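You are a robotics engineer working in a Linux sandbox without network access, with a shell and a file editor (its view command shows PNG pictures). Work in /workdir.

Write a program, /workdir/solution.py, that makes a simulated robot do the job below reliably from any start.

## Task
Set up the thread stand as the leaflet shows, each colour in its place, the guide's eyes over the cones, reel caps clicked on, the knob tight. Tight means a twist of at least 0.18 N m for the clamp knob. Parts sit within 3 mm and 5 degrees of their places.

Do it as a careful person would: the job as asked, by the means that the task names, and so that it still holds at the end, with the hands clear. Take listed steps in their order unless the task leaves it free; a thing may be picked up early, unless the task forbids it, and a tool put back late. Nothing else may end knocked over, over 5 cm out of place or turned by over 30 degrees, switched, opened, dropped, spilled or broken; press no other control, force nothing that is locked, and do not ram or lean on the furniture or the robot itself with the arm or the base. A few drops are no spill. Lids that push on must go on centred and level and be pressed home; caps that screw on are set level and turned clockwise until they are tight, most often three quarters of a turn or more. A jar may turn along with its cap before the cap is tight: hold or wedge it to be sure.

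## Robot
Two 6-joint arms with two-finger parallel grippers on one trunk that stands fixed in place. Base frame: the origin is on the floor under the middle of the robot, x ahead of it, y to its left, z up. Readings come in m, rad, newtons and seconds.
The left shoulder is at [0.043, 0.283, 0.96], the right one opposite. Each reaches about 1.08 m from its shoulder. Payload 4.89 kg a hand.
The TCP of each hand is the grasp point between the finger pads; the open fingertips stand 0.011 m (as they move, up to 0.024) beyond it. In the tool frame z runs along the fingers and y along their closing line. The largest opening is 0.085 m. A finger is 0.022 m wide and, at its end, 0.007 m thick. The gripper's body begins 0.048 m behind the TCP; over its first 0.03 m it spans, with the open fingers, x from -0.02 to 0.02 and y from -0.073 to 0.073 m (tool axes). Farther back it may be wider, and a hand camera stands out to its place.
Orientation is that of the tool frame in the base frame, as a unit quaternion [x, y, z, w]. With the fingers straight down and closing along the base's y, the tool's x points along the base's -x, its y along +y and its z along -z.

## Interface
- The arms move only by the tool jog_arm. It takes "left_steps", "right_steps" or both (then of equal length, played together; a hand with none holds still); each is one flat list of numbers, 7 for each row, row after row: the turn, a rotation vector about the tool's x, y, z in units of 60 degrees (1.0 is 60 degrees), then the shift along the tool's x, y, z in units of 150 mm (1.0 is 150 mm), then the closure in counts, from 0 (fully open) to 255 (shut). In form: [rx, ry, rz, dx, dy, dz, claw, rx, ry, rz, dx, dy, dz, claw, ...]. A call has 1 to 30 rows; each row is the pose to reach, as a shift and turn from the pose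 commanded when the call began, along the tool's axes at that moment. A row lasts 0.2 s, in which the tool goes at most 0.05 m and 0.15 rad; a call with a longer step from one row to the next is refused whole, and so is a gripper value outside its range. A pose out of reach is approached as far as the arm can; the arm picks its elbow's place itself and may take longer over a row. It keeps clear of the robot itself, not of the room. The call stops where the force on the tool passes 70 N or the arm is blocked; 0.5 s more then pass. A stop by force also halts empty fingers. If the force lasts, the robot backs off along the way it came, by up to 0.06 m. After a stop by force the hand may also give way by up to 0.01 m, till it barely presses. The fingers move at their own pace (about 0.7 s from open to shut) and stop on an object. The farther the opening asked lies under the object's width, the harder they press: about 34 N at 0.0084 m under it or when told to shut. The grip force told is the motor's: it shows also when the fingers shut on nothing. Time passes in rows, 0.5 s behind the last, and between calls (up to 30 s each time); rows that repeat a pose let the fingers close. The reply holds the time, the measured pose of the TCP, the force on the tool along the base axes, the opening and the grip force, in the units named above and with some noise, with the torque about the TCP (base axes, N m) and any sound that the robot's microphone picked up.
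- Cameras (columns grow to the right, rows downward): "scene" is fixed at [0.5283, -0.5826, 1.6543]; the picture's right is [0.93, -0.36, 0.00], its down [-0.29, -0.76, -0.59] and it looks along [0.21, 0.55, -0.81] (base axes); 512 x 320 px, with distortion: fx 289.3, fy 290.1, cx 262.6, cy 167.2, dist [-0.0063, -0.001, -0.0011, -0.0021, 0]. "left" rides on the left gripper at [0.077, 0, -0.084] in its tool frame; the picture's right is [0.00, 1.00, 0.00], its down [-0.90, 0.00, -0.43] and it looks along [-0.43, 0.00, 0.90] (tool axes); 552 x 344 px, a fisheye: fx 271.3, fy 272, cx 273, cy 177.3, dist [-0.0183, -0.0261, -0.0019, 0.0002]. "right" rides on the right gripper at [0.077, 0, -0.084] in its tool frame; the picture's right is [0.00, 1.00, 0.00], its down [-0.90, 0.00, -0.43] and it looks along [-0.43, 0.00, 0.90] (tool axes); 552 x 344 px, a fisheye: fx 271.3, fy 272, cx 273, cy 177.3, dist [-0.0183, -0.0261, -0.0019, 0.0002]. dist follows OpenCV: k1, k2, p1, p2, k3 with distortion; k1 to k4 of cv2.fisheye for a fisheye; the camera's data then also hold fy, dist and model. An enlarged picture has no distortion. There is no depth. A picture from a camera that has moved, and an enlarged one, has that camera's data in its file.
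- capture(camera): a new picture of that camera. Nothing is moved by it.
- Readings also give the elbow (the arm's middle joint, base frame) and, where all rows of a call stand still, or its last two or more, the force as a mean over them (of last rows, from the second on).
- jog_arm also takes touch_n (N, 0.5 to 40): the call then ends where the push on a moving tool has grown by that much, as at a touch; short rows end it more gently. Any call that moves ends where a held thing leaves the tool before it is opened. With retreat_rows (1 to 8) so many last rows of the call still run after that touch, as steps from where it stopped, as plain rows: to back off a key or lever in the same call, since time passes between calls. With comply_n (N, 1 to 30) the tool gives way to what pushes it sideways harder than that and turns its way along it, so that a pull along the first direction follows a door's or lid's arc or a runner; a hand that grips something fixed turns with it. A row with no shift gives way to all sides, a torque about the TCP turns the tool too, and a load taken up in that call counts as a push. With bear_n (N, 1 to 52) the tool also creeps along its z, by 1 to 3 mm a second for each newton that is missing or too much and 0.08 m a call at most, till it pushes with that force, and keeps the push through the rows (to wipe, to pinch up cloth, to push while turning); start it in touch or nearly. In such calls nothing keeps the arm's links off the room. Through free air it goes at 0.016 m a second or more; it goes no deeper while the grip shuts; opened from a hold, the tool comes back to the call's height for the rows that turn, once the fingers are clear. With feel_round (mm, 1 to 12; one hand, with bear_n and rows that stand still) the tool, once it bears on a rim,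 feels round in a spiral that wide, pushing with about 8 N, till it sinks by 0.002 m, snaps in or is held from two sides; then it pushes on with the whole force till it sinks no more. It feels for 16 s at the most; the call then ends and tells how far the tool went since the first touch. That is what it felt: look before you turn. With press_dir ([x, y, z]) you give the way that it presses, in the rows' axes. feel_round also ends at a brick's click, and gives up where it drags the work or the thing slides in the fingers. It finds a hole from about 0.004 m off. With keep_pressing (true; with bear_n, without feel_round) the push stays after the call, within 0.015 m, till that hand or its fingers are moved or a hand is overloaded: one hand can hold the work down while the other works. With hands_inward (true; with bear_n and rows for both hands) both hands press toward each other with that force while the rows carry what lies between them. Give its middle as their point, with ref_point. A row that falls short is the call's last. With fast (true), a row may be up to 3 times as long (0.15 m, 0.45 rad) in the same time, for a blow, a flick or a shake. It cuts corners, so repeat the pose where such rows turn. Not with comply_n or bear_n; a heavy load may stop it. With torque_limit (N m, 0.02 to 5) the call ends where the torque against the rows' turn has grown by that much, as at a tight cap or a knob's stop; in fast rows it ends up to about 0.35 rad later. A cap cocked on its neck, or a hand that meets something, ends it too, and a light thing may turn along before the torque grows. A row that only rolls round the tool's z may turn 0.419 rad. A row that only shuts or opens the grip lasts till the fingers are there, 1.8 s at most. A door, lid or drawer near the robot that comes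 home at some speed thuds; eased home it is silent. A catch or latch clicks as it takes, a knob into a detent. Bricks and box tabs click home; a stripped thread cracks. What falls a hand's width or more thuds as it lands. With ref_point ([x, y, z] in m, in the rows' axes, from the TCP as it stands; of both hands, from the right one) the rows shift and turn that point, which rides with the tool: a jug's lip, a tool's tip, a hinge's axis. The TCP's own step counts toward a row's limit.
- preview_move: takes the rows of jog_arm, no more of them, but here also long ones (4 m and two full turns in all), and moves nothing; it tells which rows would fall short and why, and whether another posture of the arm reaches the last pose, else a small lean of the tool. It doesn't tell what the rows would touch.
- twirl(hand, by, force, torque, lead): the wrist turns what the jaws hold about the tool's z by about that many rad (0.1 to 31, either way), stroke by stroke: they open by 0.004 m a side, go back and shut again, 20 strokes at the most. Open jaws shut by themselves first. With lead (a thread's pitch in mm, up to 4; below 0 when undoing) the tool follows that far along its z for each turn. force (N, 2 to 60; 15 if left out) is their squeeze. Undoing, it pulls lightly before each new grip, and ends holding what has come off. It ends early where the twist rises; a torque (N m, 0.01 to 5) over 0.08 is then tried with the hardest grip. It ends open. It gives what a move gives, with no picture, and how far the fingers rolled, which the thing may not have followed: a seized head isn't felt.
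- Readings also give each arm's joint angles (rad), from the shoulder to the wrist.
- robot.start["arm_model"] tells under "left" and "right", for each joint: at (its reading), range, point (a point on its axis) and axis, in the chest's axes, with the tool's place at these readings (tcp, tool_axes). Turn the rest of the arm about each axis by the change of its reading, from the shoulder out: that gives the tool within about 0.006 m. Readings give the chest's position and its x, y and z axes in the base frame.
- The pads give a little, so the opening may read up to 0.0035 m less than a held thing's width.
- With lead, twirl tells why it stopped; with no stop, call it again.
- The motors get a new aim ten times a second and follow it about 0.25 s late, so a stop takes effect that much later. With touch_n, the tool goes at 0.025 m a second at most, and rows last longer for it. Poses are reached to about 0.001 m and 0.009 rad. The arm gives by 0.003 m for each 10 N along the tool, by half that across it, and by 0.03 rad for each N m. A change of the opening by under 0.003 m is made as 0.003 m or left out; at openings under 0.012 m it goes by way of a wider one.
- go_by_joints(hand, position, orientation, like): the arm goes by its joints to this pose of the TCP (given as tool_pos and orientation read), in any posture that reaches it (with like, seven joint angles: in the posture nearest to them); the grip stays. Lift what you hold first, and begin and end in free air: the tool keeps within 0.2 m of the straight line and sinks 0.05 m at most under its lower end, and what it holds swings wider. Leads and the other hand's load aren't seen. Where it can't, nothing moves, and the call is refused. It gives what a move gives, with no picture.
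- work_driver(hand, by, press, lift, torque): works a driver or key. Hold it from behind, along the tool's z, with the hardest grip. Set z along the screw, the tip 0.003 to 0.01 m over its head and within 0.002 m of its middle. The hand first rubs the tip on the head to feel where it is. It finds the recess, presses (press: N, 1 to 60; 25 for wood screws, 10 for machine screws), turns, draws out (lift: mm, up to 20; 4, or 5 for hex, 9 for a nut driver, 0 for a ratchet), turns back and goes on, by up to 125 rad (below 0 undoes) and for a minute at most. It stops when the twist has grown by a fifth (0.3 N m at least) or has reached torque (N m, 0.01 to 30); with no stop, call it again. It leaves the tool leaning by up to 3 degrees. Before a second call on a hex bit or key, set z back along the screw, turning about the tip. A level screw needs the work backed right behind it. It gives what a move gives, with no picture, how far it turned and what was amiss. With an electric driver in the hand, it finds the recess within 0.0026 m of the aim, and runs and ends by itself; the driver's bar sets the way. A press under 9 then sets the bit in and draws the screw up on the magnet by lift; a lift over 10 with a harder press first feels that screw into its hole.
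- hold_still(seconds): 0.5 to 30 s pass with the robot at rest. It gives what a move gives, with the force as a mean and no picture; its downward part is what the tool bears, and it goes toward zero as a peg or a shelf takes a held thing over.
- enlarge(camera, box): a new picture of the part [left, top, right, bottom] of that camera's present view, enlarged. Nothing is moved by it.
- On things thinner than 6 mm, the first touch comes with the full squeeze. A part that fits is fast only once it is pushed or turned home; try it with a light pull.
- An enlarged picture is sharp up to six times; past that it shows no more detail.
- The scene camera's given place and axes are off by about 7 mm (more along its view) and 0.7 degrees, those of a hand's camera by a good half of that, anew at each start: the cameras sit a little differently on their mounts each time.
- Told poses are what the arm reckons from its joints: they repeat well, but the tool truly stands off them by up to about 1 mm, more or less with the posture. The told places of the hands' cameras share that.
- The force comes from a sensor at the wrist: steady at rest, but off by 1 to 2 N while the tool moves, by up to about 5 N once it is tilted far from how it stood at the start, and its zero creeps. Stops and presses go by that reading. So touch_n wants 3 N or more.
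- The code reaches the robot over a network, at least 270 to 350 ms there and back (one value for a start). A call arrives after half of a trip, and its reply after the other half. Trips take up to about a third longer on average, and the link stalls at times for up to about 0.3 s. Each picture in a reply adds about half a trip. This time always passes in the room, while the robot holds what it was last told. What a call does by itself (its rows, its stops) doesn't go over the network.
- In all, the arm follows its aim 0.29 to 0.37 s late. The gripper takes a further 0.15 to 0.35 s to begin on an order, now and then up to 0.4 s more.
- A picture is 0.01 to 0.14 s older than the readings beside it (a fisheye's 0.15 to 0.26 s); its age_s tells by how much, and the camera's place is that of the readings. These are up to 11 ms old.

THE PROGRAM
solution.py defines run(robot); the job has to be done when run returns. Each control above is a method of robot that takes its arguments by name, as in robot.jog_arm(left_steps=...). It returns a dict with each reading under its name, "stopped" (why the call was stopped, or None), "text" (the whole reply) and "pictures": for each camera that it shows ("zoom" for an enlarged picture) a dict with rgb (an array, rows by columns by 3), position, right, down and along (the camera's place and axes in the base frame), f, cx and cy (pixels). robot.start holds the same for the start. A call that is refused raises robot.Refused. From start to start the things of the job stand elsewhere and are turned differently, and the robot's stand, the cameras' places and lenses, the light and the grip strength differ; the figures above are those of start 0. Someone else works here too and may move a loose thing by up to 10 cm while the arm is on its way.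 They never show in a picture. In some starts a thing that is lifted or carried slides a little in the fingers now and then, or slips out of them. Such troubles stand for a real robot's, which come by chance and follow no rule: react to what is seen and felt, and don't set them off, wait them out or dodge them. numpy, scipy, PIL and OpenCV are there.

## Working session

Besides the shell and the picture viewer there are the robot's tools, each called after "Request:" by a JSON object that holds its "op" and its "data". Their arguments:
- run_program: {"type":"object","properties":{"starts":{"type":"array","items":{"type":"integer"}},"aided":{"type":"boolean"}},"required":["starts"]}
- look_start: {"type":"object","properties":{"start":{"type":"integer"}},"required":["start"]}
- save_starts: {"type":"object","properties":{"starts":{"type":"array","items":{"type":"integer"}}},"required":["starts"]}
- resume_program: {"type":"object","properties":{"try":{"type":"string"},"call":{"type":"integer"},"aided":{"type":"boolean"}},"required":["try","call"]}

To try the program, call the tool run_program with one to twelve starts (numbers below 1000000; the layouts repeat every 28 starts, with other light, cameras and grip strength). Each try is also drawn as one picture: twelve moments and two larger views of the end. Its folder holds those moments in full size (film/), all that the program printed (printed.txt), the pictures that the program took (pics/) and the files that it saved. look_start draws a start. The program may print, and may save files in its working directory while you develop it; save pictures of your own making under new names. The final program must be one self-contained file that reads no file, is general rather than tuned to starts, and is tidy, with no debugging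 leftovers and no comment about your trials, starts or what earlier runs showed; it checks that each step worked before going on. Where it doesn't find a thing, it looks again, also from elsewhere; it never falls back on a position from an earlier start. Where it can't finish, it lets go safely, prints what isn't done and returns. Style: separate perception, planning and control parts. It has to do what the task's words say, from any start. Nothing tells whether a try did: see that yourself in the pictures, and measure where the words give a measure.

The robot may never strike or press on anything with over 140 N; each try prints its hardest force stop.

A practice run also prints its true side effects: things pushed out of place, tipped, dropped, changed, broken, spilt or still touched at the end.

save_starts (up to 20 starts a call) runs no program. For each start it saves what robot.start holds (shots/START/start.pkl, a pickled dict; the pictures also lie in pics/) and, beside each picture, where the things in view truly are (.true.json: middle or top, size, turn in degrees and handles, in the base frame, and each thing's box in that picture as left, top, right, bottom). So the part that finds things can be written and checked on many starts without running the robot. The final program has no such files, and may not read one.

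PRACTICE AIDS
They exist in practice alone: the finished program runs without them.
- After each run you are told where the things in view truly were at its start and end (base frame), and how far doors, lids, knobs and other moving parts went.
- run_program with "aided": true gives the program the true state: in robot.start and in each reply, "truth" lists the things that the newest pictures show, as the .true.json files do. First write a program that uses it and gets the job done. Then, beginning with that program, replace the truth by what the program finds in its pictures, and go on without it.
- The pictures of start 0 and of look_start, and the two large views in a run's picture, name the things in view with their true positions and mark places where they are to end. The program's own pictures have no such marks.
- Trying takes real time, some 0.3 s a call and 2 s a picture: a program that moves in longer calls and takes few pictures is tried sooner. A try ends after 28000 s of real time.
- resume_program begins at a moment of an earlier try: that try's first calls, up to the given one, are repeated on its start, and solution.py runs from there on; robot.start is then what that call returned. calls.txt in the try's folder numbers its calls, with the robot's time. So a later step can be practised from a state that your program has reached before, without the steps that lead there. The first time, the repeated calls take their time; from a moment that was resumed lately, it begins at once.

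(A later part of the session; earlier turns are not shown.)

```bash
cd /workdir; cat dev/a_geometry.py
```

```text
"""Sets up the thread stand as its leaflet shows.

The file has five parts: geometry (shapes of the kit and of the hand), perception (pictures to
poses), planning (grasps and paths), control (arm moves and contacts) and the job itself.
Lengths are in metres, angles in radians.
"""
import itertools
from dataclasses import dataclass, field

import cv2
import numpy as np
from scipy.spatial.transform import Rotation

DEG = np.pi / 180
UP = np.array([0.0, 0.0, 1.0])
HANDS = ("left", "right")
SIDE = {"left": 1, "right": -1}


class Setback(Exception):
    """A step did not work out; it may be tried again."""


# ======================================================================================
# Geometry
# ======================================================================================

def turn(vector):
    return Rotation.from_rotvec(vector).as_matrix()


def turn_vector(matrix):
    return Rotation.from_matrix(matrix).as_rotvec()


def yaw_turn(angle):
    c, s = np.cos(angle), np.sin(angle)
    return np.array([[c, -s, 0.0], [s, c, 0.0], [0.0, 0.0, 1.0]])


def wrap(angle, period=2 * np.pi):
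    return (angle + period / 2) % period - period / 2


def unit(vectors):
    return vectors / np.maximum(np.linalg.norm(vectors, axis=-1, keepdims=True), 1e-12)


class Pose:
    """A place and an orientation; the columns of R are the frame's axes."""

    def __init__(self, p=(0, 0, 0), R=None):
        self.p = np.array(p, float)
        self.R = np.eye(3) if R is None else np.array(R, float)

    def __mul__(self, other):
        return Pose(self.p + self.R @ other.p, self.R @ other.R)

    def inverse(self):
        return Pose(-self.R.T @ self.p, self.R.T)

    def apply(self, points):
        return np.asarray(points) @ self.R.T + self.p

    def local(self, points):
        return (np.asarray(points) - self.p) @ self.R

    def shifted(self, shift):
        return Pose(self.p + shift, self.R)

    def raised(self, height):
        return Pose(self.p + height * UP, self.R)

    def nudged(self, change, frame):
        """Shifted by change[:3] along the frame's axes and turned by change[3:] about them."""
        return frame * Pose(change[:3], turn(change[3:])) * frame.inverse() * self

    @property
    def yaw(self):
        return np.arctan2(self.R[1, 0], self.R[0, 0])

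    @property
    def tilt(self):
        return np.arccos(np.clip(self.R[2, 2], -1, 1))


def line(start, end, spacing=0.003):
    """Sample points along a straight edge, with its direction at each."""
    start, end = np.array(start, float), np.array(end, float)
    count = int(np.clip(np.linalg.norm(end - start) / spacing, 3, 24))
    share = (np.arange(count) + 1.0) / (count + 1)
    return start + share[:, None] * (end - start), np.tile(unit(end - start), (count, 1))


def circle(centre, radius):
    """Sample points round a level circle, with its direction at each."""
    count = int(np.clip(radius / 0.0004, 12, 40))
    angle = (np.arange(count) + 0.5) * 2 * np.pi / count
    c, s = np.cos(angle), np.sin(angle)
    return centre + radius * np.c_[c, s, 0 * c], np.c_[-s, c, 0 * c]


def box_distance(excess):
    """Signed distance from the excesses over a box's half sizes (last axis)."""
    return np.linalg.norm(np.maximum(excess, 0), axis=-1) + np.minimum(excess.max(axis=-1), 0)


class Round:
    """An upright frustum. `seen` names the edges that show: (f)oot, (w)alls, (t)op."""

    def __init__(self, radii, heights, seen="", at=(0, 0), bore=None):
        self.radii = np.broadcast_to(np.array(radii, float), 2)
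        self.heights = np.array(heights, float)
        self.seen, self.at, self.bore = seen, np.array(at, float), bore

    def distance(self, points):
        z = points[..., 2]
        radial = np.hypot(points[..., 0] - self.at[0], points[..., 1] - self.at[1])
        radial = radial - np.interp(z, self.heights, self.radii)
        axial = np.maximum(self.heights[0] - z, z - self.heights[1])
        outside = np.hypot(np.maximum(radial, 0), np.maximum(axial, 0))
        return outside + np.minimum(np.maximum(radial, axial), 0)

    def edges(self, eye):
        foot, top = (np.append(self.at, z) for z in self.heights)
        if "f" in self.seen:
            yield circle(foot, self.radii[0])
        if "t" in self.seen:
            yield circle(top, self.radii[1])
        if self.bore:
            yield circle(top, self.bore)
        slope = np.diff(self.radii)[0] / np.diff(self.heights)[0]
        sight = eye - foot
        cosine = (self.radii[0] + slope * sight[2]) / max(np.hypot(*sight[:2]), 1e-9)
        if "w" in self.seen and abs(cosine) < 0.98:
            for side in (1, -1):
                angle = np.arctan2(sight[1], sight[0]) + side * np.arccos(cosine)
                outward = np.array([np.cos(angle), np.sin(angle), 0])
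                yield line(foot + self.radii[0] * outward, top + self.radii[1] * outward)

    def skin(self):
        count = int(np.diff(self.heights)[0] / 0.012) + 2
        rings = [circle(np.append(self.at, z), r)[0][::2] for z, r in
                 zip(np.linspace(*self.heights, count), np.linspace(*self.radii, count))]
        return np.vstack(rings)


class Brick:
    """A box, given by its spans. `seen` names the edges that show: (f)oot, (w)alls, (t)op."""

    def __init__(self, x, y, z, seen="", hole=None):
        spans = np.sort(np.array([x, y, z], float), axis=1)
        self.centre, self.half = spans.mean(axis=1), np.diff(spans, axis=1)[:, 0] / 2
        self.seen, self.hole = seen, hole

    def distance(self, points):
        return box_distance(np.abs(points - self.centre) - self.half)

    def corners(self):
        return self.centre + self.half * np.array(list(itertools.product((-1, 1), repeat=3)))

    def edges(self, eye):
        ring = np.array([[1, 1], [-1, 1], [-1, -1], [1, -1]])

        def loop(half, level):
            return self.centre + np.c_[ring * half, np.full(4, level * self.half[2])]

        foot, top = loop(self.half[:2], -1), loop(self.half[:2], 1)
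        loops = [rim for rim, key in ((foot, "f"), (top, "t")) if key in self.seen]
        if self.hole:
            loops.append(loop(np.array(self.hole) / 2, 1))
        for rim in loops:
            for i in range(4):
                yield line(rim[i - 1], rim[i], 0.002)
        if "w" in self.seen:
            for i in range(4):
                yield line(foot[i], top[i])

    def skin(self):
        counts = np.minimum(np.ceil(2 * self.half / 0.007).astype(int) + 1, 22)
        grid = np.array(list(itertools.product(*(np.linspace(-1, 1, n) for n in counts))))
        on_side = np.abs(grid[:, :2]).max(axis=1) > 0.999
        return self.centre + self.half * grid[on_side | (grid[:, 2] > 0.999)]


class Slab(Brick):
    """A plate with round corners and eased edges; only its outline shows."""

    def __init__(self, half_x, half_y, height, corner, ease):
        super().__init__((-half_x, half_x), (-half_y, half_y), (0, height))
        self.corner, self.ease = corner, ease
        inner = self.half[:2] - corner
        rim, outward = [], []
        for axis, sign in itertools.product((0, 1), (1, -1)):
            normal = sign * np.eye(2)[axis]
            for along in np.linspace(-1, 1, int(np.clip(inner[1 - axis] / 0.004, 3, 28))):
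                rim.append(normal * self.half[:2] + along * (inner * np.eye(2)[1 - axis]))
                outward.append(normal)
        if corner > 0.008:
            for angle in np.arange(11.25, 360, 22.5) * DEG:
                normal = np.array([np.cos(angle), np.sin(angle)])
                rim.append(np.sign(normal) * inner + corner * normal)
                outward.append(normal)
        self.rim, self.outward = np.array(rim), np.array(outward)

    def distance(self, points):
        excess = np.abs(points - self.centre) - self.half
        flat = box_distance(excess[..., :2] + self.corner) - self.corner
        return box_distance(np.stack([flat, excess[..., 2]], axis=-1) + self.ease) - self.ease

    def edges(self, eye):
        top = 2 * self.half[2]
        facing = ((eye[:2] - self.rim) * self.outward).sum(axis=1)
        normal = unit(np.c_[np.full(len(facing), eye[2] - top), -facing])
        level = np.where(facing < 0, top - self.ease, self.ease) + self.ease * normal[:, 1]
        flat = self.rim + self.outward * (self.ease * (normal[:, 0] - 1))[:, None]
        yield np.c_[flat, level], np.c_[-self.outward[:, 1], self.outward[:, 0], 0 * level]


def both(half):
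    return (-half, half)


# The kit. Each part's frame lies in the middle of its foot, z up. The base's y points to its socket.
PLATE_TOP = 0.014
CONE_PINS = [(x, 0.008) for x in (-0.09, 0.0, 0.09)]
REEL_PINS = [(x, -0.052) for x in (-0.1, -0.045)]
CONE_PIN_TOP, REEL_PIN_TOP = 0.084, 0.079
SOCKET, SOCKET_TOP = (0.0, 0.058), 0.0416
RING, RING_TOP = (0.086, -0.05), 0.021
MAST_SHOULDER, MAST_LENGTH = 0.180, 0.205
MAST_IN_BLOCK, BLOCK_TOP = 0.006, 0.032
LEAFLET_SIZE, LEAFLET_LEAN = (0.42, 0.3), 30 * DEG

CONE = [Round(0.0275, (0, 0.004), "f"), Round((0.029, 0.0215), (0.006, 0.092), "w"),
        Round((0.0215, 0.018), (0.092, 0.0965)), Round(0.012, (0.0965, 0.1115), "wt", bore=0.0077)]
REEL = [Round(0.0152, (0, 0.0035), "f"), Round(0.0141, (0.0035, 0.0515), "w"),
        Round(0.0152, (0.0515, 0.055), "t")]
SHAPES = {
    "base": [Slab(0.14, 0.078, PLATE_TOP + 0.001, 0.0207, 0.0038),
             Brick(both(0.014), SOCKET[1] + np.array(both(0.011)), (PLATE_TOP, SOCKET_TOP),
                   hole=(0.0162, 0.0102)),
             Round(0.025, (PLATE_TOP, RING_TOP), at=RING)]
            + [Round(0.0027, (PLATE_TOP, CONE_PIN_TOP - 0.002), "t", at) for at in CONE_PINS]
            + [Round(0.0021, (PLATE_TOP, REEL_PIN_TOP - 0.001), "t", at) for at in REEL_PINS],
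    "block": [Slab(0.04, 0.035, BLOCK_TOP, 0.004, 0.004)],
    "mast": [Brick(both(0.008), both(0.005), (0, MAST_SHOULDER), "fwt"),
             Brick(both(0.0055), both(0.0035), (MAST_SHOULDER, 0.1925), "wt"),
             Round(0.003, (0.1925, MAST_LENGTH - 0.001), "w")],
    "holder": [Round(0.028, (0, 0.004), "ft"), Round((0.018, 0.0112), (0.004, 0.036), "w"),
               Round(0.011, (0.036, 0.0495), "wt")],
    "red cone": CONE, "yellow cone": CONE, "blue cone": CONE,
    "green reel": REEL, "purple reel": REEL,
    "cap": [Round(0.014, (0, 0.0025), "ft"), Round(0.0075, (0.0025, 0.0155), "wt")],
    "cushion": [Round(0.02, (0, 0.022), "fwt"), Round((0.0195, 0.017), (0.022, 0.029), "w"),
                Round((0.017, 0.011), (0.029, 0.036))],
    "guide": [Slab(0.105, 0.009, 0.014, 0.0015, 0.0015),
              Brick(both(0.007), both(0.005), (0.013, 0.014), hole=(0.0116, 0.0076))]
             + [Brick(x + np.array(both(0.001)), (-0.044, -0.009), (0.006, 0.008)) for x, _ in CONE_PINS]
             + [Round(0.006, (0.0065, 0.0075), "t", (x, -0.05)) for x, _ in CONE_PINS],
    "knob": [Round(0.0085, (0, 0.014), "fw"), Round(0.0142, (0.014, 0.0245), "fwt")],
    "leaflet": [Brick(both(LEAFLET_SIZE[0] / 2), (0, LEAFLET_SIZE[1]), (-0.003, 0), "t")],
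}
SKINS = {kind: np.vstack([solid.skin() for solid in solids]) for kind, solids in SHAPES.items()}
BOUNDS = {kind: Brick(*zip(skin.min(axis=0) - 0.001, skin.max(axis=0) + 0.001))
          for kind, skin in SKINS.items()}


@dataclass(eq=False)
class Thing:
    kind: str
    pose: Pose

    def distance(self, points, within=0.05):
        """Signed distance of points to the thing; exact only up to `within`."""
        local = self.pose.local(points)
        distance = BOUNDS[self.kind].distance(local)
        near = distance < within
        if near.any():
            distance[near] = np.min([s.distance(local[near]) for s in SHAPES[self.kind]], axis=0)
        return distance

    def edges(self, eye):
        """Points and directions, in the thing's frame, of the edges that may show from `eye`."""
        eye = self.pose.local(eye)
        points, directions = zip(*(e for solid in SHAPES[self.kind] for e in solid.edges(eye)))
        return np.vstack(points), np.vstack(directions)

    def skin(self):
        return self.pose.apply(SKINS[self.kind])

    @property
    def middle(self):
        return self.pose.apply(BOUNDS[self.kind].centre)


# The hand, in the tool frame.
WIDEST = 0.085
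PAD_HALF_WIDTH = 0.011
CAMERA_PLACE = np.array([0.077, 0.0, -0.084])


def fingertip(opening):
    """How far the fingertips stand beyond the TCP."""
    return np.interp(opening, [0, 0.028, 0.043, 0.057, 0.07, 0.085],
                     [0.0245, 0.0243, 0.0228, 0.0203, 0.0168, 0.011])


def finger_bricks(opening):
    tip, gap = fingertip(opening), opening / 2
    knuckle = np.interp(opening, [0, 0.03, WIDEST], [0.063, 0.068, 0.076])
    bricks = []
    for side in (1, -1):
        for half_x, y, z in ((PAD_HALF_WIDTH, (gap, gap + 0.007), (tip - 0.007, tip)),
                             (PAD_HALF_WIDTH, (gap, gap + 0.014), (tip - 0.039, tip - 0.007)),
                             (0.016, (gap + 0.001, gap + 0.032), (tip - 0.058, tip - 0.039)),
                             (0.019, (0.02, (gap + 0.032 + knuckle) / 2 + 0.003), (-0.06, tip - 0.058)),
                             (0.019, (0.03, knuckle), (-0.095, -0.048))):
            bricks.append(Brick(both(half_x), side * np.array(y), z))
    return bricks


# Edges of an open fingertip that stand out against the background; the other finger mirrors them.
FINGER_EDGES = [((-0.0107, 0.0427, -0.022), (-0.0107, 0.0427, 0.003)),
                ((-0.005, 0.0427, 0.0117), (0.006, 0.0427, 0.0117)),
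                ((0.0104, 0.0435, 0.0095), (0.0104, 0.0485, 0.0095))]
PALM = Brick(both(0.02), both(0.044), (-0.105, -0.048))
HAND_BODY = [PALM,
             Brick((-0.056, -0.02), both(0.019), (-0.124, -0.084)),
             Brick((0.063, 0.102), both(0.016), (-0.118, -0.078)),
             Brick((0.03, 0.07), both(0.007), (-0.128, -0.1))]
```

```bash
cd /workdir; cat dev/b_perception.py
```

```text
# ======================================================================================
# Perception
# ======================================================================================

FISHEYE_SIZE = np.array([552, 344])
TABLE_HEIGHT = 0.74
WOOD = np.float32([0.62, 0.472, 0.35])  # the table's colour, which sets the white balance
COLOURS = {  # spans of hue (degrees), saturation and value
    "wood": ((15, 38), (0.28, 0.65), (0.2, 9)), "tan": ((31, 44), (0.28, 0.58), (0.42, 9)),
    "teal": ((160, 200), (0.25, 1), (0.2, 9)), "pink": ((315, 346), (0.26, 1), (0.3, 9)),
    "red": ((347, 372), (0.5, 1), (0.2, 9)), "yellow": ((40, 62), (0.58, 1), (0.3, 9)),
    "blue": ((208, 242), (0.42, 1), (0.2, 9)), "green": ((100, 156), (0.22, 1), (0.12, 9)),
    "purple": ((250, 302), (0.22, 1), (0.12, 9)),
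    "white": ((0, 360), (0, 0.2), (0.47, 9)), "black": ((0, 360), (0, 0.27), (0, 0.42)),
}


class View:
    """An enlarged (pinhole) picture from a hand's camera."""

    def __init__(self, picture, tool, opening, mount):
        axes = np.column_stack([picture[key] for key in ("right", "down", "along")])
        u, _, vt = np.linalg.svd(axes)
        self.told = Pose(picture["position"], u @ vt)
        self.tool, self.opening, self.mount = tool, opening, mount
        self.f, self.centre = picture["f"], np.array([picture["cx"], picture["cy"]])
        self.rgb = np.asarray(picture["rgb"], np.float32) / 255
        self.size = np.array(self.rgb.shape[1::-1])
        self._slopes, self._colours, self._hand_mask = {}, None, (None, None)

    @property
    def camera(self):
        """Where the camera truly is: the told pose, corrected by the error of its mount."""
        return self.told * Pose(self.mount[:3], turn(self.mount[3:]))

    def project(self, points, camera=None):
        local = (camera or self.camera).local(points)
        return self.f * local[..., :2] / np.maximum(local[..., 2:], 1e-3) + self.centre

    def contains(self, pixels, margin):
        return ((pixels >= margin) & (pixels < self.size - margin)).all(axis=-1)

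    def pixel_size(self, point):
        return max(self.camera.local(point)[2], 0.03) / self.f

    def sample(self, image, pixels):
        """Values of an image at pixels (rows by columns by 2); zero outside of it."""
        pixels = np.clip(pixels, -9, 9999).astype(np.float32)
        return cv2.remap(image, pixels[..., 0], pixels[..., 1], cv2.INTER_LINEAR)

    def slopes(self, blur):
        """Colour gradients along the columns and along the rows."""
        if blur not in self._slopes:
            lab = cv2.cvtColor(self.rgb, cv2.COLOR_RGB2Lab) * np.float32([1, 1.5, 1.5])
            lab = cv2.GaussianBlur(lab, (0, 0), blur)
            self._slopes[blur] = [cv2.Sobel(lab, -1, *order, scale=blur / 8) for order in ((1, 0), (0, 1))]
        return self._slopes[blur]

    def edge_strength(self, pixels, normals, blur):
        """Colour change across an edge; pixels is points by trials by 2, normals points by 2."""
        across = sum(self.sample(slope, pixels) * normals[:, i, None, None].astype(np.float32)
                     for i, slope in enumerate(self.slopes(blur)))
        return np.linalg.norm(across, axis=-1)

    def colour(self, name):
        """1 where the picture shows that colour."""
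        if self._colours is None:
            rgb = cv2.GaussianBlur(self.rgb, (0, 0), 0.8)
            hue, saturation, value = cv2.split(cv2.cvtColor(rgb, cv2.COLOR_RGB2HSV))
            wooden = (hue > 10) & (hue < 45) & (saturation > 0.25) & (value > 0.2)
            if wooden.mean() > 0.04:
                rgb = rgb * (WOOD / np.median(rgb[wooden], axis=0))
            self._colours = cv2.split(cv2.cvtColor(rgb, cv2.COLOR_RGB2HSV))
        hue, saturation, value = self._colours
        hues, saturations, values = COLOURS[name]
        return np.float32(((hue - hues[0]) % 360 <= hues[1] - hues[0])
                          & (saturation >= saturations[0]) & (saturation <= saturations[1])
                          & (value >= values[0]) & (value <= values[1]))

    def open_to_view(self):
        """1 where the robot's own hand is not in the way."""
        key = self.mount.tobytes()
        if self._hand_mask[0] != key:
            margin = 0.0015 if self.mount.any() else 0.007
            mask = np.ones(self.rgb.shape[:2], np.uint8)
            for brick in finger_bricks(self.opening) + [PALM]:
                corners = brick.corners() + margin * np.sign(brick.corners() - brick.centre)
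                pixels = np.clip(self.project(self.tool.apply(corners)), -5000, 5000)
                cv2.fillConvexPoly(mask, cv2.convexHull(pixels.astype(np.int32)), 0)
            self._hand_mask = (key, mask.astype(np.float32))
        return self._hand_mask[1]

    def sees(self, points, things):
        """Which points are in the picture and hidden neither by the hand nor by the things."""
        camera = self.camera
        pixels = self.project(points, camera)
        seen = self.contains(pixels, 5) & (self.sample(self.open_to_view(), pixels[None])[0] > 0.99)
        if seen.any():
            reach = np.r_[np.arange(0.0015, 0.03, 0.0015), np.arange(0.03, 0.26, 0.004)]
            rays = points[seen, None] + reach[:, None] * unit(camera.p - points[seen])[:, None]
            free = np.ones(len(rays), bool)
            for thing in things:
                radius = np.linalg.norm(BOUNDS[thing.kind].half)
                if np.linalg.norm(rays[::3, ::6] - thing.middle, axis=-1).min() < radius + 0.04:
                    free &= thing.distance(rays, within=0.0).min(axis=1) > -0.0004
            seen[seen] = free
        return seen


class EdgeSet:
    """Points on the edges of one body, in its own frame, as one view shows them."""

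    def __init__(self, view, points, directions):
        self.view, self.points, self.directions = view, points, directions
        self.targets = self.normals = self.found = None

    @classmethod
    def of_thing(cls, view, thing, others=()):
        points, directions = thing.edges(view.camera.p)
        seen = view.sees(thing.pose.apply(points), [thing, *others])
        return cls(view, points[seen], directions[seen])

    @classmethod
    def of_fingers(cls, view):
        lines = [line(*(np.array(edge) * [1, side, 1]), 0.0007) for edge in FINGER_EDGES for side in (1, -1)]
        points, directions = (np.vstack(part) for part in zip(*lines))
        seen = view.contains(view.project(view.tool.apply(points)), 16)
        return cls(view, points[seen], directions[seen])

    def __len__(self):
        return len(self.points)

    def projected(self, pose):
        camera = self.view.camera
        pixels = self.view.project(pose.apply(self.points), camera)
        along = unit(self.view.project(pose.apply(self.points + 1e-4 * self.directions), camera) - pixels)
        return pixels, np.c_[along[:, 1], -along[:, 0]]

    def match(self, pose, reach):
        """Finds the edge nearest to each point, within `reach` pixels across it."""
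        pixels, normals = self.projected(pose)
        step = 0.5
        across = np.arange(-reach - step, reach + 1.5 * step, step)
        trials = pixels[:, None] + across[:, None] * normals[:, None]
        along = np.c_[-normals[:, 1], normals[:, 0]][:, None]
        strength = np.mean([self.view.edge_strength(trials + s * along, normals, 1.0)
                            for s in (-1.5, 0, 1.5)], axis=0)
        middle, before, after = strength[:, 1:-1], strength[:, :-2], strength[:, 2:]
        merit = np.where((middle >= before) & (middle > after), np.sqrt(middle), 0)
        best = (merit * np.exp(-0.5 * (across[1:-1] / (0.7 * reach)) ** 2)).argmax(axis=1)
        rows = np.arange(len(best))
        a, b, c = before[rows, best], middle[rows, best], after[rows, best]
        offset = across[best + 1] + step * np.clip(0.5 * (a - c) / np.minimum(a - 2 * b + c, -1e-6), -1, 1)
        self.targets, self.normals = pixels + offset[:, None] * normals, normals
        self.found = np.where(merit[rows, best] > 0, np.clip((b - 0.7) / 1.5, 0, 1), 0)

    def misfit(self, pose):
        return ((self.view.project(pose.apply(self.points)) - self.targets) * self.normals).sum(axis=1)


def least_squares(misfit, weights, start, spread, scale):
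    """Robust Gauss-Newton with a prior of the given spread round zero; gives x and its covariance."""
    x = start.copy()
    free = np.flatnonzero(spread)
    prior = np.diag(spread[free] ** -2.0)
    residual = misfit(x)
    slopes = np.column_stack([(misfit(x + 1e-5 * np.eye(len(x))[i]) - residual) / 1e-5 for i in free])
    for _ in range(6):
        weighted = slopes * (weights / (1 + (residual / scale) ** 2) ** 2)[:, None]
        normal = weighted.T @ slopes + prior
        step = -np.linalg.solve(normal, weighted.T @ residual + prior @ x[free])
        x[free] += step
        residual = residual + slopes @ step
    covariance = np.zeros((len(x), len(x)))
    covariance[np.ix_(free, free)] = np.linalg.inv(normal)
    return x, covariance


@dataclass
class Fit:
    """A fitted pose, the share of its edges that the pictures bear out, and its uncertainty."""
    pose: Pose
    support: float = 0.0
    count: int = 0
    doubt: np.ndarray = field(default_factory=lambda: np.full(6, np.inf))


def coarse_search(edge_sets, pose, frame, reach, yaws):
    """The shift in the frame's xy plane and the turn about its z that put most edge points on edges."""
    pixel = min(e.view.pixel_size(pose.p) for e in edge_sets)
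    step = max(1.5 * pixel, reach / 16)
    axis = np.arange(-np.ceil(reach / step), np.ceil(reach / step) + 1) * step
    shifts = np.array([(x, y, 0) for x in axis for y in axis]) @ frame.R.T
    best = (-1.0, pose)
    for yaw in yaws:
        turned = pose.nudged([0, 0, 0, 0, 0, yaw], frame)
        score = np.zeros(len(shifts))
        for edges in edge_sets:
            view, some = edges.view, slice(None, None, 1 + len(edges) // 130)
            blur = float(np.clip(np.round(0.6 * step / view.pixel_size(pose.p)), 1, 4))
            trials = view.project(turned.apply(edges.points[some])[:, None] + shifts)
            strength = view.edge_strength(trials, edges.projected(turned)[1][some], blur)
            score += (strength / (strength + 2.5)).mean(axis=0) * len(edges)
        score *= 1 - 0.04 * (np.linalg.norm(shifts, axis=1) / reach) ** 2 - 0.04 * (yaw / (max(yaws) or 1)) ** 2
        if score.max() > best[0]:
            best = (score.max(), turned.shifted(shifts[score.argmax()]))
    return best[1]


def fit_pose(thing, views, others, spread, reach=0.0, yaws=(0.0,), frame=None):
    """Fits a thing's edges to the views.

    `spread` is the prior for its shifts along and turns about the axes of `frame` (0: fixed), by
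    default a level one at its foot. With `reach`, a coarse search over that far and over `yaws` comes first.
    """
    def edges_at(pose):
        trial = Thing(thing.kind, pose)
        sets = [EdgeSet.of_thing(view, trial, [t for t in others if t is not thing]) for view in views]
        return [edges for edges in sets if len(edges) >= 6]

    start, spread, frame = thing.pose, np.array(spread, float), frame or Pose(thing.pose.p)
    edge_sets = edges_at(start)
    if reach and edge_sets:
        start = coarse_search(edge_sets, start, frame, reach, yaws)
        edge_sets = edges_at(start)
    if not edge_sets:
        return Fit(start)
    change = np.zeros(6)

    def misfit(x):
        return np.concatenate([edges.misfit(start.nudged(x, frame)) for edges in edge_sets])

    for pixels in (7, 4, 3, 2.5):
        for edges in edge_sets:
            edges.match(start.nudged(change, frame), pixels)
        found = np.concatenate([edges.found for edges in edge_sets])
        change, covariance = least_squares(misfit, found, change, spread, 0.6 * pixels)
    support = (found * (np.abs(misfit(change)) < 1.5)).mean()
    return Fit(start.nudged(change, frame), support, len(found), np.sqrt(np.diag(covariance)))


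def base_in_view(base, view):
    """Where one view alone puts the base, even if the camera's mount is not known yet."""
    return fit_pose(base, [view], [], [0.01, 0.01, 0.01, 0.01, 0.01, 0.03], 0.022, np.arange(-2, 3) * 1.5 * DEG)


def calibrate(base, views, mounts, others=()):
    """Fits the base's pose and the errors of the cameras' mounts together; gives the support.

    The base, seen from afar, tells how each camera is turned; the open fingertips tell where it sits.
    """
    start = base.pose
    spread = np.r_[0.02, 0.02, 0.0006, 0, 0, 0.1, np.tile([0.005] * 3 + [0.007] * 3, len(mounts))]
    x = np.concatenate([np.zeros(6), *mounts])

    def misfit(values):
        for i, mount in enumerate(mounts):
            mount[:] = values[6 + 6 * i:12 + 6 * i]
        base.pose = start.nudged(values[:6], Pose(start.p))
        return np.concatenate([edges.misfit(base.pose) for edges in outlines]
                              + [edges.misfit(edges.view.tool) for edges in fingers])

    def adjust(scale):
        found = np.concatenate([edges.found for edges in outlines + fingers])
        values, _ = least_squares(misfit, found, x, spread, scale)
        return values, (found * (np.abs(misfit(values)) < 1.5)).mean()

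    outlines, fingers = [], []
    for view in views:
        fit = base_in_view(base, view)
        edges = EdgeSet.of_thing(view, Thing("base", fit.pose), others)
        if fit.support > 0.4 and len(edges) > 30:
            edges.match(fit.pose, 2.5)
            outlines.append(edges)
    if len(outlines) < 2:
        return 0.0
    for scale in (30, 10, 3):
        x, support = adjust(scale)
    outlines = [edges for edges in (EdgeSet.of_thing(view, base, others) for view in views) if len(edges) > 30]
    for pixels in (24, 12, 6, 3, 2):
        fingers = [EdgeSet.of_fingers(view) for view in views]
        for edges in fingers:
            edges.match(edges.view.tool, pixels)
        for edges in outlines:
            edges.match(base.pose, min(pixels, 4))
        x, support = adjust(0.6 * pixels)
    return support


# How each kind shows from above: its colour, the height and the half sizes of that patch.
PATCHES = {
    "base": ("teal", PLATE_TOP, (0.14, 0.078)), "leaflet": ("white", 0.0, (0.21, 0.025)),
    "block": ("tan", 0.028, (0.04, 0.035)), "guide": ("white", 0.012, (0.105, 0.01)),
    "holder": ("white", 0.004, 0.028), "cushion": ("pink", 0.027, 0.018),
    "cap": ("black", 0.004, 0.014), "knob": ("black", 0.018, 0.014),
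    **{f"{colour} cone": (colour, 0.04, 0.026) for colour in ("red", "yellow", "blue")},
    **{f"{colour} reel": (colour, 0.015, 0.012) for colour in ("green", "purple")},
}
CELL = 0.004
GRID = np.stack(np.meshgrid(np.arange(0.35, 1.4, CELL), np.arange(-0.85, 0.85, CELL), indexing="ij"), axis=-1)
LYING_FLAT = [0.01, 0.01, 0.0007, 0, 0, 0.1]


def map_of(colour, height, views):
    """The table seen from above: in what share of the views a cell, at that height, has the colour."""
    cells = np.dstack([GRID, np.full(GRID.shape[:2], TABLE_HEIGHT + height)])
    votes = voters = 0
    for view in views:
        pixels = view.project(cells)
        votes = votes + view.sample(view.colour(colour) * view.open_to_view(), pixels)
        voters = voters + view.sample(view.open_to_view(), pixels)
    return votes / np.maximum(voters, 1)


def table_top(views):
    """1 in the cells of the table's top."""
    wooden = cv2.morphologyEx(np.uint8(map_of("wood", 0, views) > 0.45), cv2.MORPH_OPEN, np.ones((5, 5)))
    top = np.zeros(wooden.shape, np.float32)
    if wooden.any():
        cv2.fillConvexPoly(top, cv2.convexHull(cv2.findNonZero(wooden)), 1)
    return top


def patch_kernel(half, yaw, border=0.012):
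    """Rewards the colour within the patch and, less so, its absence round it."""
    cells = int((np.linalg.norm(half) + 1.5 * border) / CELL) + 1
    axis = np.arange(-cells, cells + 1) * CELL
    points = np.stack(np.meshgrid(axis, axis, indexing="ij"), axis=-1) @ yaw_turn(yaw)[:2, :2]
    outside = box_distance(np.abs(points) - half) if np.ndim(half) else np.linalg.norm(points, axis=-1) - half
    patch, round_it = outside < 0, (outside > 0.002) & (outside < border)
    return np.float32(patch / patch.sum() - 0.6 * round_it / round_it.sum())


def candidates(kind, views, region, count):
    """Rough poses at which the kind's patch of colour shows, best first, with their scores."""
    colour, height, half = PATCHES[kind]
    shown = map_of(colour, height, views) * region
    yaws = np.arange(-180, 0, 4) * DEG if np.ndim(half) else [0.0]
    scores = np.array([cv2.filter2D(shown, -1, patch_kernel(half, yaw), borderType=cv2.BORDER_CONSTANT)
                       for yaw in yaws])
    best = scores.max(axis=0)
    for _ in range(count):
        cell = np.unravel_index(best.argmax(), best.shape)
        if best[cell] < 0.15:
            return
        pose = Pose([*GRID[cell], TABLE_HEIGHT], yaw_turn(yaws[scores[:, cell[0], cell[1]].argmax()]))
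        if kind == "leaflet":
            pose = pose * Pose([0, -half[1], 0.002], turn([np.pi / 2 - LEAFLET_LEAN, 0, 0]))
        yield pose, float(best[cell])
        best[np.linalg.norm(GRID - GRID[cell], axis=-1) < max(np.min(half), 0.022)] = 0


def settle(kind, pose, views, others, reach=0.012):
    """Fits a thing that stands on the table near a rough pose, trying each way round."""
    if not np.ndim(PATCHES[kind][2]):
        return fit_pose(Thing(kind, pose), views, others, LYING_FLAT[:5] + [0], reach)
    ways = {"base": (0, 180), "guide": (0, 180), "block": (0, 90)}.get(kind, (0,))
    sweep = np.linspace(-1, 1, 7) * (15 if kind == "block" else 4.5) * DEG
    fits = [fit_pose(Thing(kind, Pose(pose.p, yaw_turn(way * DEG) @ pose.R)), views, others, LYING_FLAT,
                     reach, sweep) for way in ways]
    return max(fits, key=lambda fit: fit.support)


EXPECTED = {"leaflet": 1, "base": 1, "block": 1, "guide": 1, "red cone": 1, "yellow cone": 1, "blue cone": 1,
            "green reel": 1, "purple reel": 1, "holder": 3, "cushion": 1, "knob": 1, "cap": 2}


def overlaps(thing, others):
    return any(other.distance(thing.skin()).min() < -0.004 or thing.distance(other.skin()).min() < -0.004
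               for other in others if np.linalg.norm(other.pose.p - thing.pose.p) < 0.3)


def find(kind, count, views, known, region):
    """Up to `count` things of that kind on the table, apart from the known things."""
    ranked = []
    for pose, score in candidates(kind, views, region, 12 if kind == "leaflet" else count + 3):
        fit = settle(kind, pose, views, known, 0.03 if kind == "leaflet" else 0.012)
        if fit.support > (0.45 if kind in ("block", "cushion") else 0.62) and score > 0.25:
            ranked.append((fit.support + 0.5 * score, Thing(kind, fit.pose)))
    found = []
    for _, thing in sorted(ranked, key=lambda pair: -pair[0]):
        if len(found) < count and not overlaps(thing, known + found):
            found.append(thing)
    return found


def locate_mast(block, views, others):
    """The mast that stands in the block; its own edges tell which way round it is."""
    fits = [fit_pose(Thing("mast", block.pose * Pose([0, 0, MAST_IN_BLOCK], yaw_turn(way))), views, others,
                     [0.002, 0.002, 0.001, 0.005, 0.005, 0.03], 0.004) for way in (0, np.pi / 2)]
    return fits[1] if fits[1].support > fits[0].support + 0.08 else fits[0]


def locate_held(held, view, others):
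    """Fits the thing between the fingers; it may have slid along the pads and swung about their line."""
    pads = view.tool * Pose([0, 0, 0.015], turn([np.pi / 2, 0, 0]))
    thing = Thing(held.kind, view.tool * held.pose)
    spread = [0.002, 0.002, 0.0006, 0.008, 0.008, 0.04]
    near = fit_pose(thing, [view], others, spread, frame=pads)
    far = fit_pose(thing, [view], others, spread, 0.008, np.arange(-6, 7) * 2 * DEG, pads)
    return far if far.support > near.support + 0.08 else near
```

```bash
cd /workdir; cat dev/c_planning.py dev/d_control.py
```

```text
# ======================================================================================
# Planning
# ======================================================================================

ARM_AXIS, SHOULDER_HEIGHT = np.array([0.06, 0.42]), 0.96
UPPER_ARM, FOREARM, WRIST_ASIDE, WRIST_LINK, TOOL_LENGTH = 0.425, 0.392, 0.134, 0.1, 0.242
ROLL_LIMIT = 2.95
SPARE_TO_TAKE, SPARE_TO_LEAVE = 0.016, 0.008  # how much wider than a part the fingers open


def tool_axes(azimuth, lean):
    """Fingers down, closing across `azimuth` and leaning toward it; the camera is on the other side."""
    return yaw_turn(azimuth) @ turn([0, -lean, 0]) @ np.diag([-1.0, 1.0, -1.0])


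def azimuth_of(tool):
    return np.arctan2(-tool.R[0, 1], tool.R[1, 1])


class Posture:
    """The arm's shape for a tool pose: the reach that it has to spare, its wrist's roll, its links."""

    def __init__(self, hand, tool):
        side, along = SIDE[hand], tool.R[:, 2]
        shoulder = np.array([ARM_AXIS[0], side * ARM_AXIS[1], SHOULDER_HEIGHT])
        wrist = tool.p - TOOL_LENGTH * along
        x, y, _ = wrist - shoulder
        self.heading = np.arctan2(y, x) + side * np.arcsin(WRIST_ASIDE / max(np.hypot(x, y), 0.2))
        outward, aside = yaw_turn(self.heading).T[:2]
        link = unit(np.cross(along, aside))
        joint = wrist - WRIST_LINK * link
        out, high = (joint - shoulder) @ outward, joint[2] - shoulder[2]
        span = np.hypot(out, high)
        self.spare = min(UPPER_ARM + FOREARM - span, span - 0.22)
        self.roll = np.arctan2(tool.R[:, 0] @ np.cross(along, link), -tool.R[:, 0] @ link)
        cosine = (span ** 2 + UPPER_ARM ** 2 - FOREARM ** 2) / (2 * span * UPPER_ARM)
        rise = np.arctan2(high, out) + np.arccos(np.clip(cosine, -1, 1))
        elbow = shoulder + UPPER_ARM * (np.cos(rise) * outward + np.sin(rise) * UP)
        forearm_end = joint + side * WRIST_ASIDE * aside
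        self.links = [(tool.p - 0.14 * along, wrist - 0.015 * along, 0.042), (wrist, joint - 0.015 * link, 0.047),
                      (joint, forearm_end + side * 0.01 * aside, 0.055), (forearm_end, elbow, 0.052)]

    def holds(self, spare):
        return self.spare >= spare and abs(self.roll) <= ROLL_LIMIT


class Body:
    """The hand at one opening, with what it holds (a thing whose pose is in the tool frame)."""

    def __init__(self, hand, opening, held=None):
        bricks = finger_bricks(opening) + HAND_BODY
        self.hand, self.held = hand, held
        self.centres = np.array([brick.centre for brick in bricks])
        self.halves = np.array([brick.half for brick in bricks])
        self.corners = np.vstack([brick.corners() for brick in bricks])

    def room(self, tool, points, posture=None):
        """The gap between the hand, the arm and the load on one side and points on the other."""
        local = tool.local(points)
        gaps = [0.05]
        near = local[(np.abs(local - [0.02, 0, -0.05]) < 0.125).all(axis=1)]
        if len(near):
            gaps.append(box_distance(np.abs(near[:, None] - self.centres) - self.halves).min())
        for start, end, radius in (posture or Posture(self.hand, tool)).links:
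            low = min(start[2], end[2]) - radius
            gaps.append(low - TABLE_HEIGHT)
            high = points[points[:, 2] > low - 0.05]
            if len(high):
                share = np.clip((high - start) @ (end - start) / ((end - start) ** 2).sum(), 0, 1)
                gaps.append(np.linalg.norm(high - start - share[:, None] * (end - start), axis=1).min() - radius)
        if self.held and len(points):
            gaps.append(self.held.distance(local).min())
        return min(gaps)

    def depth(self, tool):
        """How far the lowest point of the hand or its load hangs under the TCP."""
        points = np.vstack([self.corners, self.held.skin()]) if self.held else self.corners
        return -(points @ tool.R[2]).min()


def skin_of(things):
    return np.vstack([np.zeros((0, 3))] + [thing.skin() for thing in things])


def skin_and_shade(things):
    """The skin, and the space under what hangs high: the hand cannot come straight down there."""
    points = skin_of(things)
    high = skin_of(thing for thing in things if thing.pose.p[2] > TABLE_HEIGHT + 0.15)[::3]
    return np.vstack([points] + [high - depth * UP for depth in np.arange(0.025, 0.19, 0.025)])


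@dataclass(frozen=True)
class Grip:
    """Where a part is held. The tool's axis crosses the part's at `crossing`; the tips stay over `floor`."""
    width: float
    floor: float
    crossing: float
    azimuths: tuple = None
    offset: float = 0.0
    cost: float = 0.0

    def tool(self, azimuth, lean):
        """The tool's pose in the part's frame."""
        axes = tool_axes(azimuth, lean)
        beyond = (self.crossing - self.floor - PAD_HALF_WIDTH * abs(np.sin(lean))) / np.cos(lean)
        return Pose([self.offset, 0, self.crossing] + (beyond - fingertip(self.width)) * axes[:, 2], axes)


ACROSS_Y, ACROSS_X = (0, np.pi), (np.pi / 2, -np.pi / 2)
GRIPS = {
    "mast": [Grip(0.010, 0.148, 0.168, ACROSS_Y), Grip(0.016, 0.148, 0.168, ACROSS_X, cost=0.3)],
    "holder": [Grip(0.022, 0.0365, 0.047)],
    **{f"{colour} cone": [Grip(0.024, 0.098, 0.109)] for colour in ("red", "yellow", "blue")},
    **{f"{colour} reel": [Grip(0.030, 0.035, 0.048)] for colour in ("green", "purple")},
    "cap": [Grip(0.015, 0.0037, 0.014)],
    "cushion": [Grip(0.040, 0.010, 0.021)],
    "guide": [Grip(0.018, 0.002, 0.013, ACROSS_Y, offset, cost=(offset / 0.03) ** 2)
              for offset in (0.018, -0.018, 0.04, -0.04, 0.065, -0.065)],
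    "knob": [Grip(0.028, 0.010, 0.021)],
}
AZIMUTHS = np.arange(0, 360, 10) * DEG
LEANS = sorted(np.arange(-55, 56, 5) * DEG, key=abs)


@dataclass
class Station:
    """A way to stand at a part: the tool's pose in the part's frame and what it costs."""
    cost: float
    tool: Pose
    roll: float


def station(body, part, tool_in_part, rise, points, to_beat=np.inf):
    """Judges one tool pose at a part, from which the hand must be able to go up by `rise`."""
    tool = part.pose * tool_in_part
    low, high = Posture(body.hand, tool), Posture(body.hand, tool.raised(rise))
    spare = min(low.spare, high.spare)
    if not (low.holds(0.012) and high.holds(0.012)):
        return None
    cost = (max(0.04 - spare, 0) / 0.02) ** 2 + 0.1 * (low.roll / np.pi) ** 2 + 4 * max(abs(low.roll) - 2.7, 0)
    if cost >= to_beat:
        return None
    lowest = tool.p[2] - body.depth(tool)
    room = body.room(tool, points[points[:, 2] > lowest - 0.001], low)
    if room < 0.002 or body.room(tool, part.skin(), low) < 0.0003 or lowest < TABLE_HEIGHT:
        return None
    cost += (max(0.018 - room, 0) / 0.007) ** 2
    return Station(cost, tool_in_part, low.roll) if cost < to_beat else None


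def best_station(body, part, tools, rise, points):
    best = None
    for tool in tools:
        best = station(body, part, tool, rise, points, best.cost if best else np.inf) or best
    return best


def foot_sight(tool_in_part):
    """The angle, from the fingers' way toward the camera's side, at which the camera sees the part's foot."""
    x, _, z = tool_in_part.inverse().p - CAMERA_PLACE
    return np.arctan2(x, z)


@dataclass
class Plan:
    """How one part is taken and set down."""
    cost: float
    hand: str
    grip: Grip
    lean: float
    take: Station
    put: Station


def plan_transfer(part, goal, rises, things, hands=HANDS):
    """The cheapest way to take `part` and set it down as `goal`; `rises` is the headroom at each."""
    points = skin_and_shade([thing for thing in things if thing is not part])
    best = None
    for lean, grip, hand in itertools.product(LEANS, GRIPS[part.kind], hands):
        cost = grip.cost + (lean / (28 * DEG)) ** 2
        if (best and cost >= best.cost) or foot_sight(grip.tool(0, lean)) > 7 * DEG:
            continue
        taking, putting = (Body(hand, grip.width + spare) for spare in (SPARE_TO_TAKE, SPARE_TO_LEAVE))
        if grip.azimuths is None:
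            tools = [grip.tool(azimuth, lean) for azimuth in AZIMUTHS]
            pairs = [(tools, tools)]
        else:
            flips = (0, np.pi) if part.kind == "mast" else (0,)
            pairs = [([grip.tool(azimuth, lean)], [grip.tool(azimuth + flip, lean) for flip in flips])
                     for azimuth in grip.azimuths]
        for takes, puts in pairs:
            put = best_station(putting, goal, puts, rises[1], points)
            take = put and best_station(taking, part, takes, rises[0], points)
            if take and (not best or cost + take.cost + put.cost < best.cost):
                best = Plan(cost + take.cost + put.cost, hand, grip, lean, take, put)
    return best


def glide(start, goal, pace=0.045, spin=None):
    """Poses along a straight way, a row apart. The tool turns about the vertical by `spin` in all."""
    if spin is None:
        spin = wrap(azimuth_of(goal) - azimuth_of(start))
    rest = turn_vector(yaw_turn(-spin) @ goal.R @ start.R.T)
    angle = np.hypot(spin, np.linalg.norm(rest)) if abs(rest[2]) < 0.02 else abs(spin) + np.linalg.norm(rest)
    count = int(np.ceil(max(np.linalg.norm(goal.p - start.p) / pace, angle / 0.135, 1e-6)))
    return [Pose(start.p + share * (goal.p - start.p), yaw_turn(share * spin) @ turn(share * rest) @ start.R)
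            for share in np.arange(1, count + 1) / count]


def within_reach(hand, tool, spare=0.008):
    """The pose, drawn back toward the shoulder as far as the arm needs."""
    inward = unit(np.array([ARM_AXIS[0], SIDE[hand] * ARM_AXIS[1], tool.p[2]]) - tool.p)
    for _ in range(6):
        missing = spare - Posture(hand, tool).spare
        if missing <= 0:
            break
        tool = tool.shifted((missing + 0.001) * inward)
    return tool


def route_margin(body, start, poses, points):
    """By how much a way keeps the gap that it should: a small one straight over its ends, else a wide one."""
    ends = [(end, min(0.5 * body.room(end, points), 0.004)) for end in (start, poses[-1])]
    margin, last, roll = np.inf, start, Posture(body.hand, start).roll
    for pose in poses:
        for tool in glide(last, pose, 0.016):
            posture = Posture(body.hand, tool)
            if posture.spare < 0.002 or abs(posture.roll) > ROLL_LIMIT + 0.07 or abs(posture.roll - roll) > 1:
                return -np.inf
            wanted = min([0.022] + [gap + 0.5 * np.linalg.norm((tool.p - end.p)[:2])
                                    + 0.1 * np.linalg.norm(tool.R - end.R) for end, gap in ends])
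            margin, roll = min(margin, body.room(tool, points, posture) - wanted), posture.roll
        last = pose
    return margin


def plan_route(body, start, goal, things, headroom):
    """A way up, across and down again; across, nothing hangs lower than `headroom` over the table."""
    points = skin_of(things)
    lowest = TABLE_HEIGHT + headroom + max(body.depth(start), body.depth(goal))
    short = wrap(azimuth_of(goal) - azimuth_of(start))
    best = (-0.012, None)
    for extra in (0, 0.03, 0.06, 0.1, 0.14, 0.19):
        over_start, over_goal = (end.raised(max(lowest + extra - end.p[2], 0)) for end in (start, goal))
        for spin in (short, short - np.copysign(2 * np.pi, short)):
            legs = (glide(start, over_start, 0.03) + [over_start] + glide(over_start, over_goal, 0.042, spin)
                    + [over_goal] + glide(over_goal, goal, 0.03))
            poses = [within_reach(body.hand, pose) for pose in legs]
            margin = route_margin(body, start, poses, points)
            if margin >= 0:
                return poses
            if margin > best[0]:
                best = (margin, poses)
    if best[1] is None:
        raise Setback("there is no free way for the hand")
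    return best[1]


def viewpoint(target, distance, azimuth, lean):
    """The tool pose from which the camera has `target` in the middle of what the hand leaves free."""
    axes = tool_axes(azimuth, lean)
    sight = np.array([-np.sin(16 * DEG), 0, np.cos(16 * DEG)])
    return Pose(target - axes @ (CAMERA_PLACE + distance * sight), axes)


# ======================================================================================
# Control
# ======================================================================================

WIDE, MEDIUM = (103, 0, 443, 340), (143, 0, 403, 260)  # parts of a hand camera's picture


class Arm:
    """One arm with its gripper and camera. Rows count from the commanded pose, so that is kept track of."""

    def __init__(self, robot, hand):
        self.robot, self.hand = robot, hand
        self.reply = robot.start
        self.aim = self.tool
        self.claw = 0
        self.mount = np.zeros(6)
        self.held = None

    def reading(self, name):
        return np.array(self.reply[f"{self.hand}_{name}"], float)

    @property
    def tool(self):
        return Pose(self.reading("tool_pos"), Rotation.from_quat(self.reading("orientation")).as_matrix())

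    @property
    def opening(self):
        return float(self.reading("opening"))

    @property
    def body(self):
        return Body(self.hand, max(self.opening, WIDEST * (1 - self.claw / 255)), self.held)

    def set_opening(self, opening):
        """Takes effect with the next rows."""
        self.claw = float(np.clip(255 * (1 - opening / WIDEST), 0, 255))

    def rows(self, poses):
        steps = []
        for pose in poses:
            step = self.aim.inverse() * pose
            steps += [*turn_vector(step.R) / (60 * DEG), *step.p / 0.15, self.claw]
        return {f"{self.hand}_steps": [float(value) for value in steps]}

    def take_reply(self, reply, asked, free):
        """Notes a reply. In free air the aim is drawn toward the measured pose, so that it cannot drift."""
        self.reply = reply
        error = asked.inverse() * self.tool
        astray = np.linalg.norm(error.p) > 0.002 or np.linalg.norm(turn_vector(error.R)) > 0.015
        share = 1.0 if reply["stopped"] or (free and astray) else 0.15 * free
        self.aim = asked * Pose(share * error.p, turn(share * turn_vector(error.R)))

    def follow(self, poses, free=True, **options):
        """Goes through the poses, a row each; tells why the arm stopped, if it did."""
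        rows, last = [], self.aim
        for pose in poses:
            rows += glide(last, pose, 0.049)
            last = pose
        while rows:
            turned = [np.linalg.norm(turn_vector(self.aim.R.T @ row.R)) > 2.9 for row in rows[:28]]
            count = turned.index(True) if any(turned) else len(turned)
            part, rows = rows[:count], rows[count:]
            self.take_reply(self.robot.jog_arm(**self.rows(part), **options), part[-1], free)
            note("  jog", self.hand, len(part), options, self.reply["stopped"], "p", self.tool.p, "off", 1000 * (self.tool.p - part[-1].p), "F", self.reading("contact_force"), "M", self.reading("moment"), "open %.4f" % self.opening, self.reply.get("sound", ""))  # DEV
            if self.reply["stopped"]:
                return self.reply["stopped"]
        return None

    def move(self, poses):
        """Goes along a way through free air and comes to rest."""
        stopped = self.follow(poses + poses[-1:])
        if stopped:
            raise Setback(f"the {self.hand} arm was stopped: {stopped}")

    def grip(self, opening):
        """Opens or shuts the fingers where the hand stands."""
        self.set_opening(opening)
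        self.follow([self.aim], free=False)

    def feel_to(self, goal, force=4.0, pace=0.005):
        """Goes toward the goal till something is touched; tells whether it was."""
        start, way = self.aim, goal.p - self.aim.p
        if not self.follow(glide(start, goal, pace), free=False, touch_n=force):
            return False
        if "measured" not in self.reply["stopped"]:
            self.aim = Pose(start.p + way * (way @ (self.tool.p - start.p)) / (way @ way), goal.R)
        return True

    def look(self, box=WIDE):
        picture = self.robot.enlarge(camera=self.hand, box=list(box))["pictures"]["zoom"]
        view = View(picture, self.tool, self.opening, self.mount)
        keep_view(self, view)  # DEV
        return view
```

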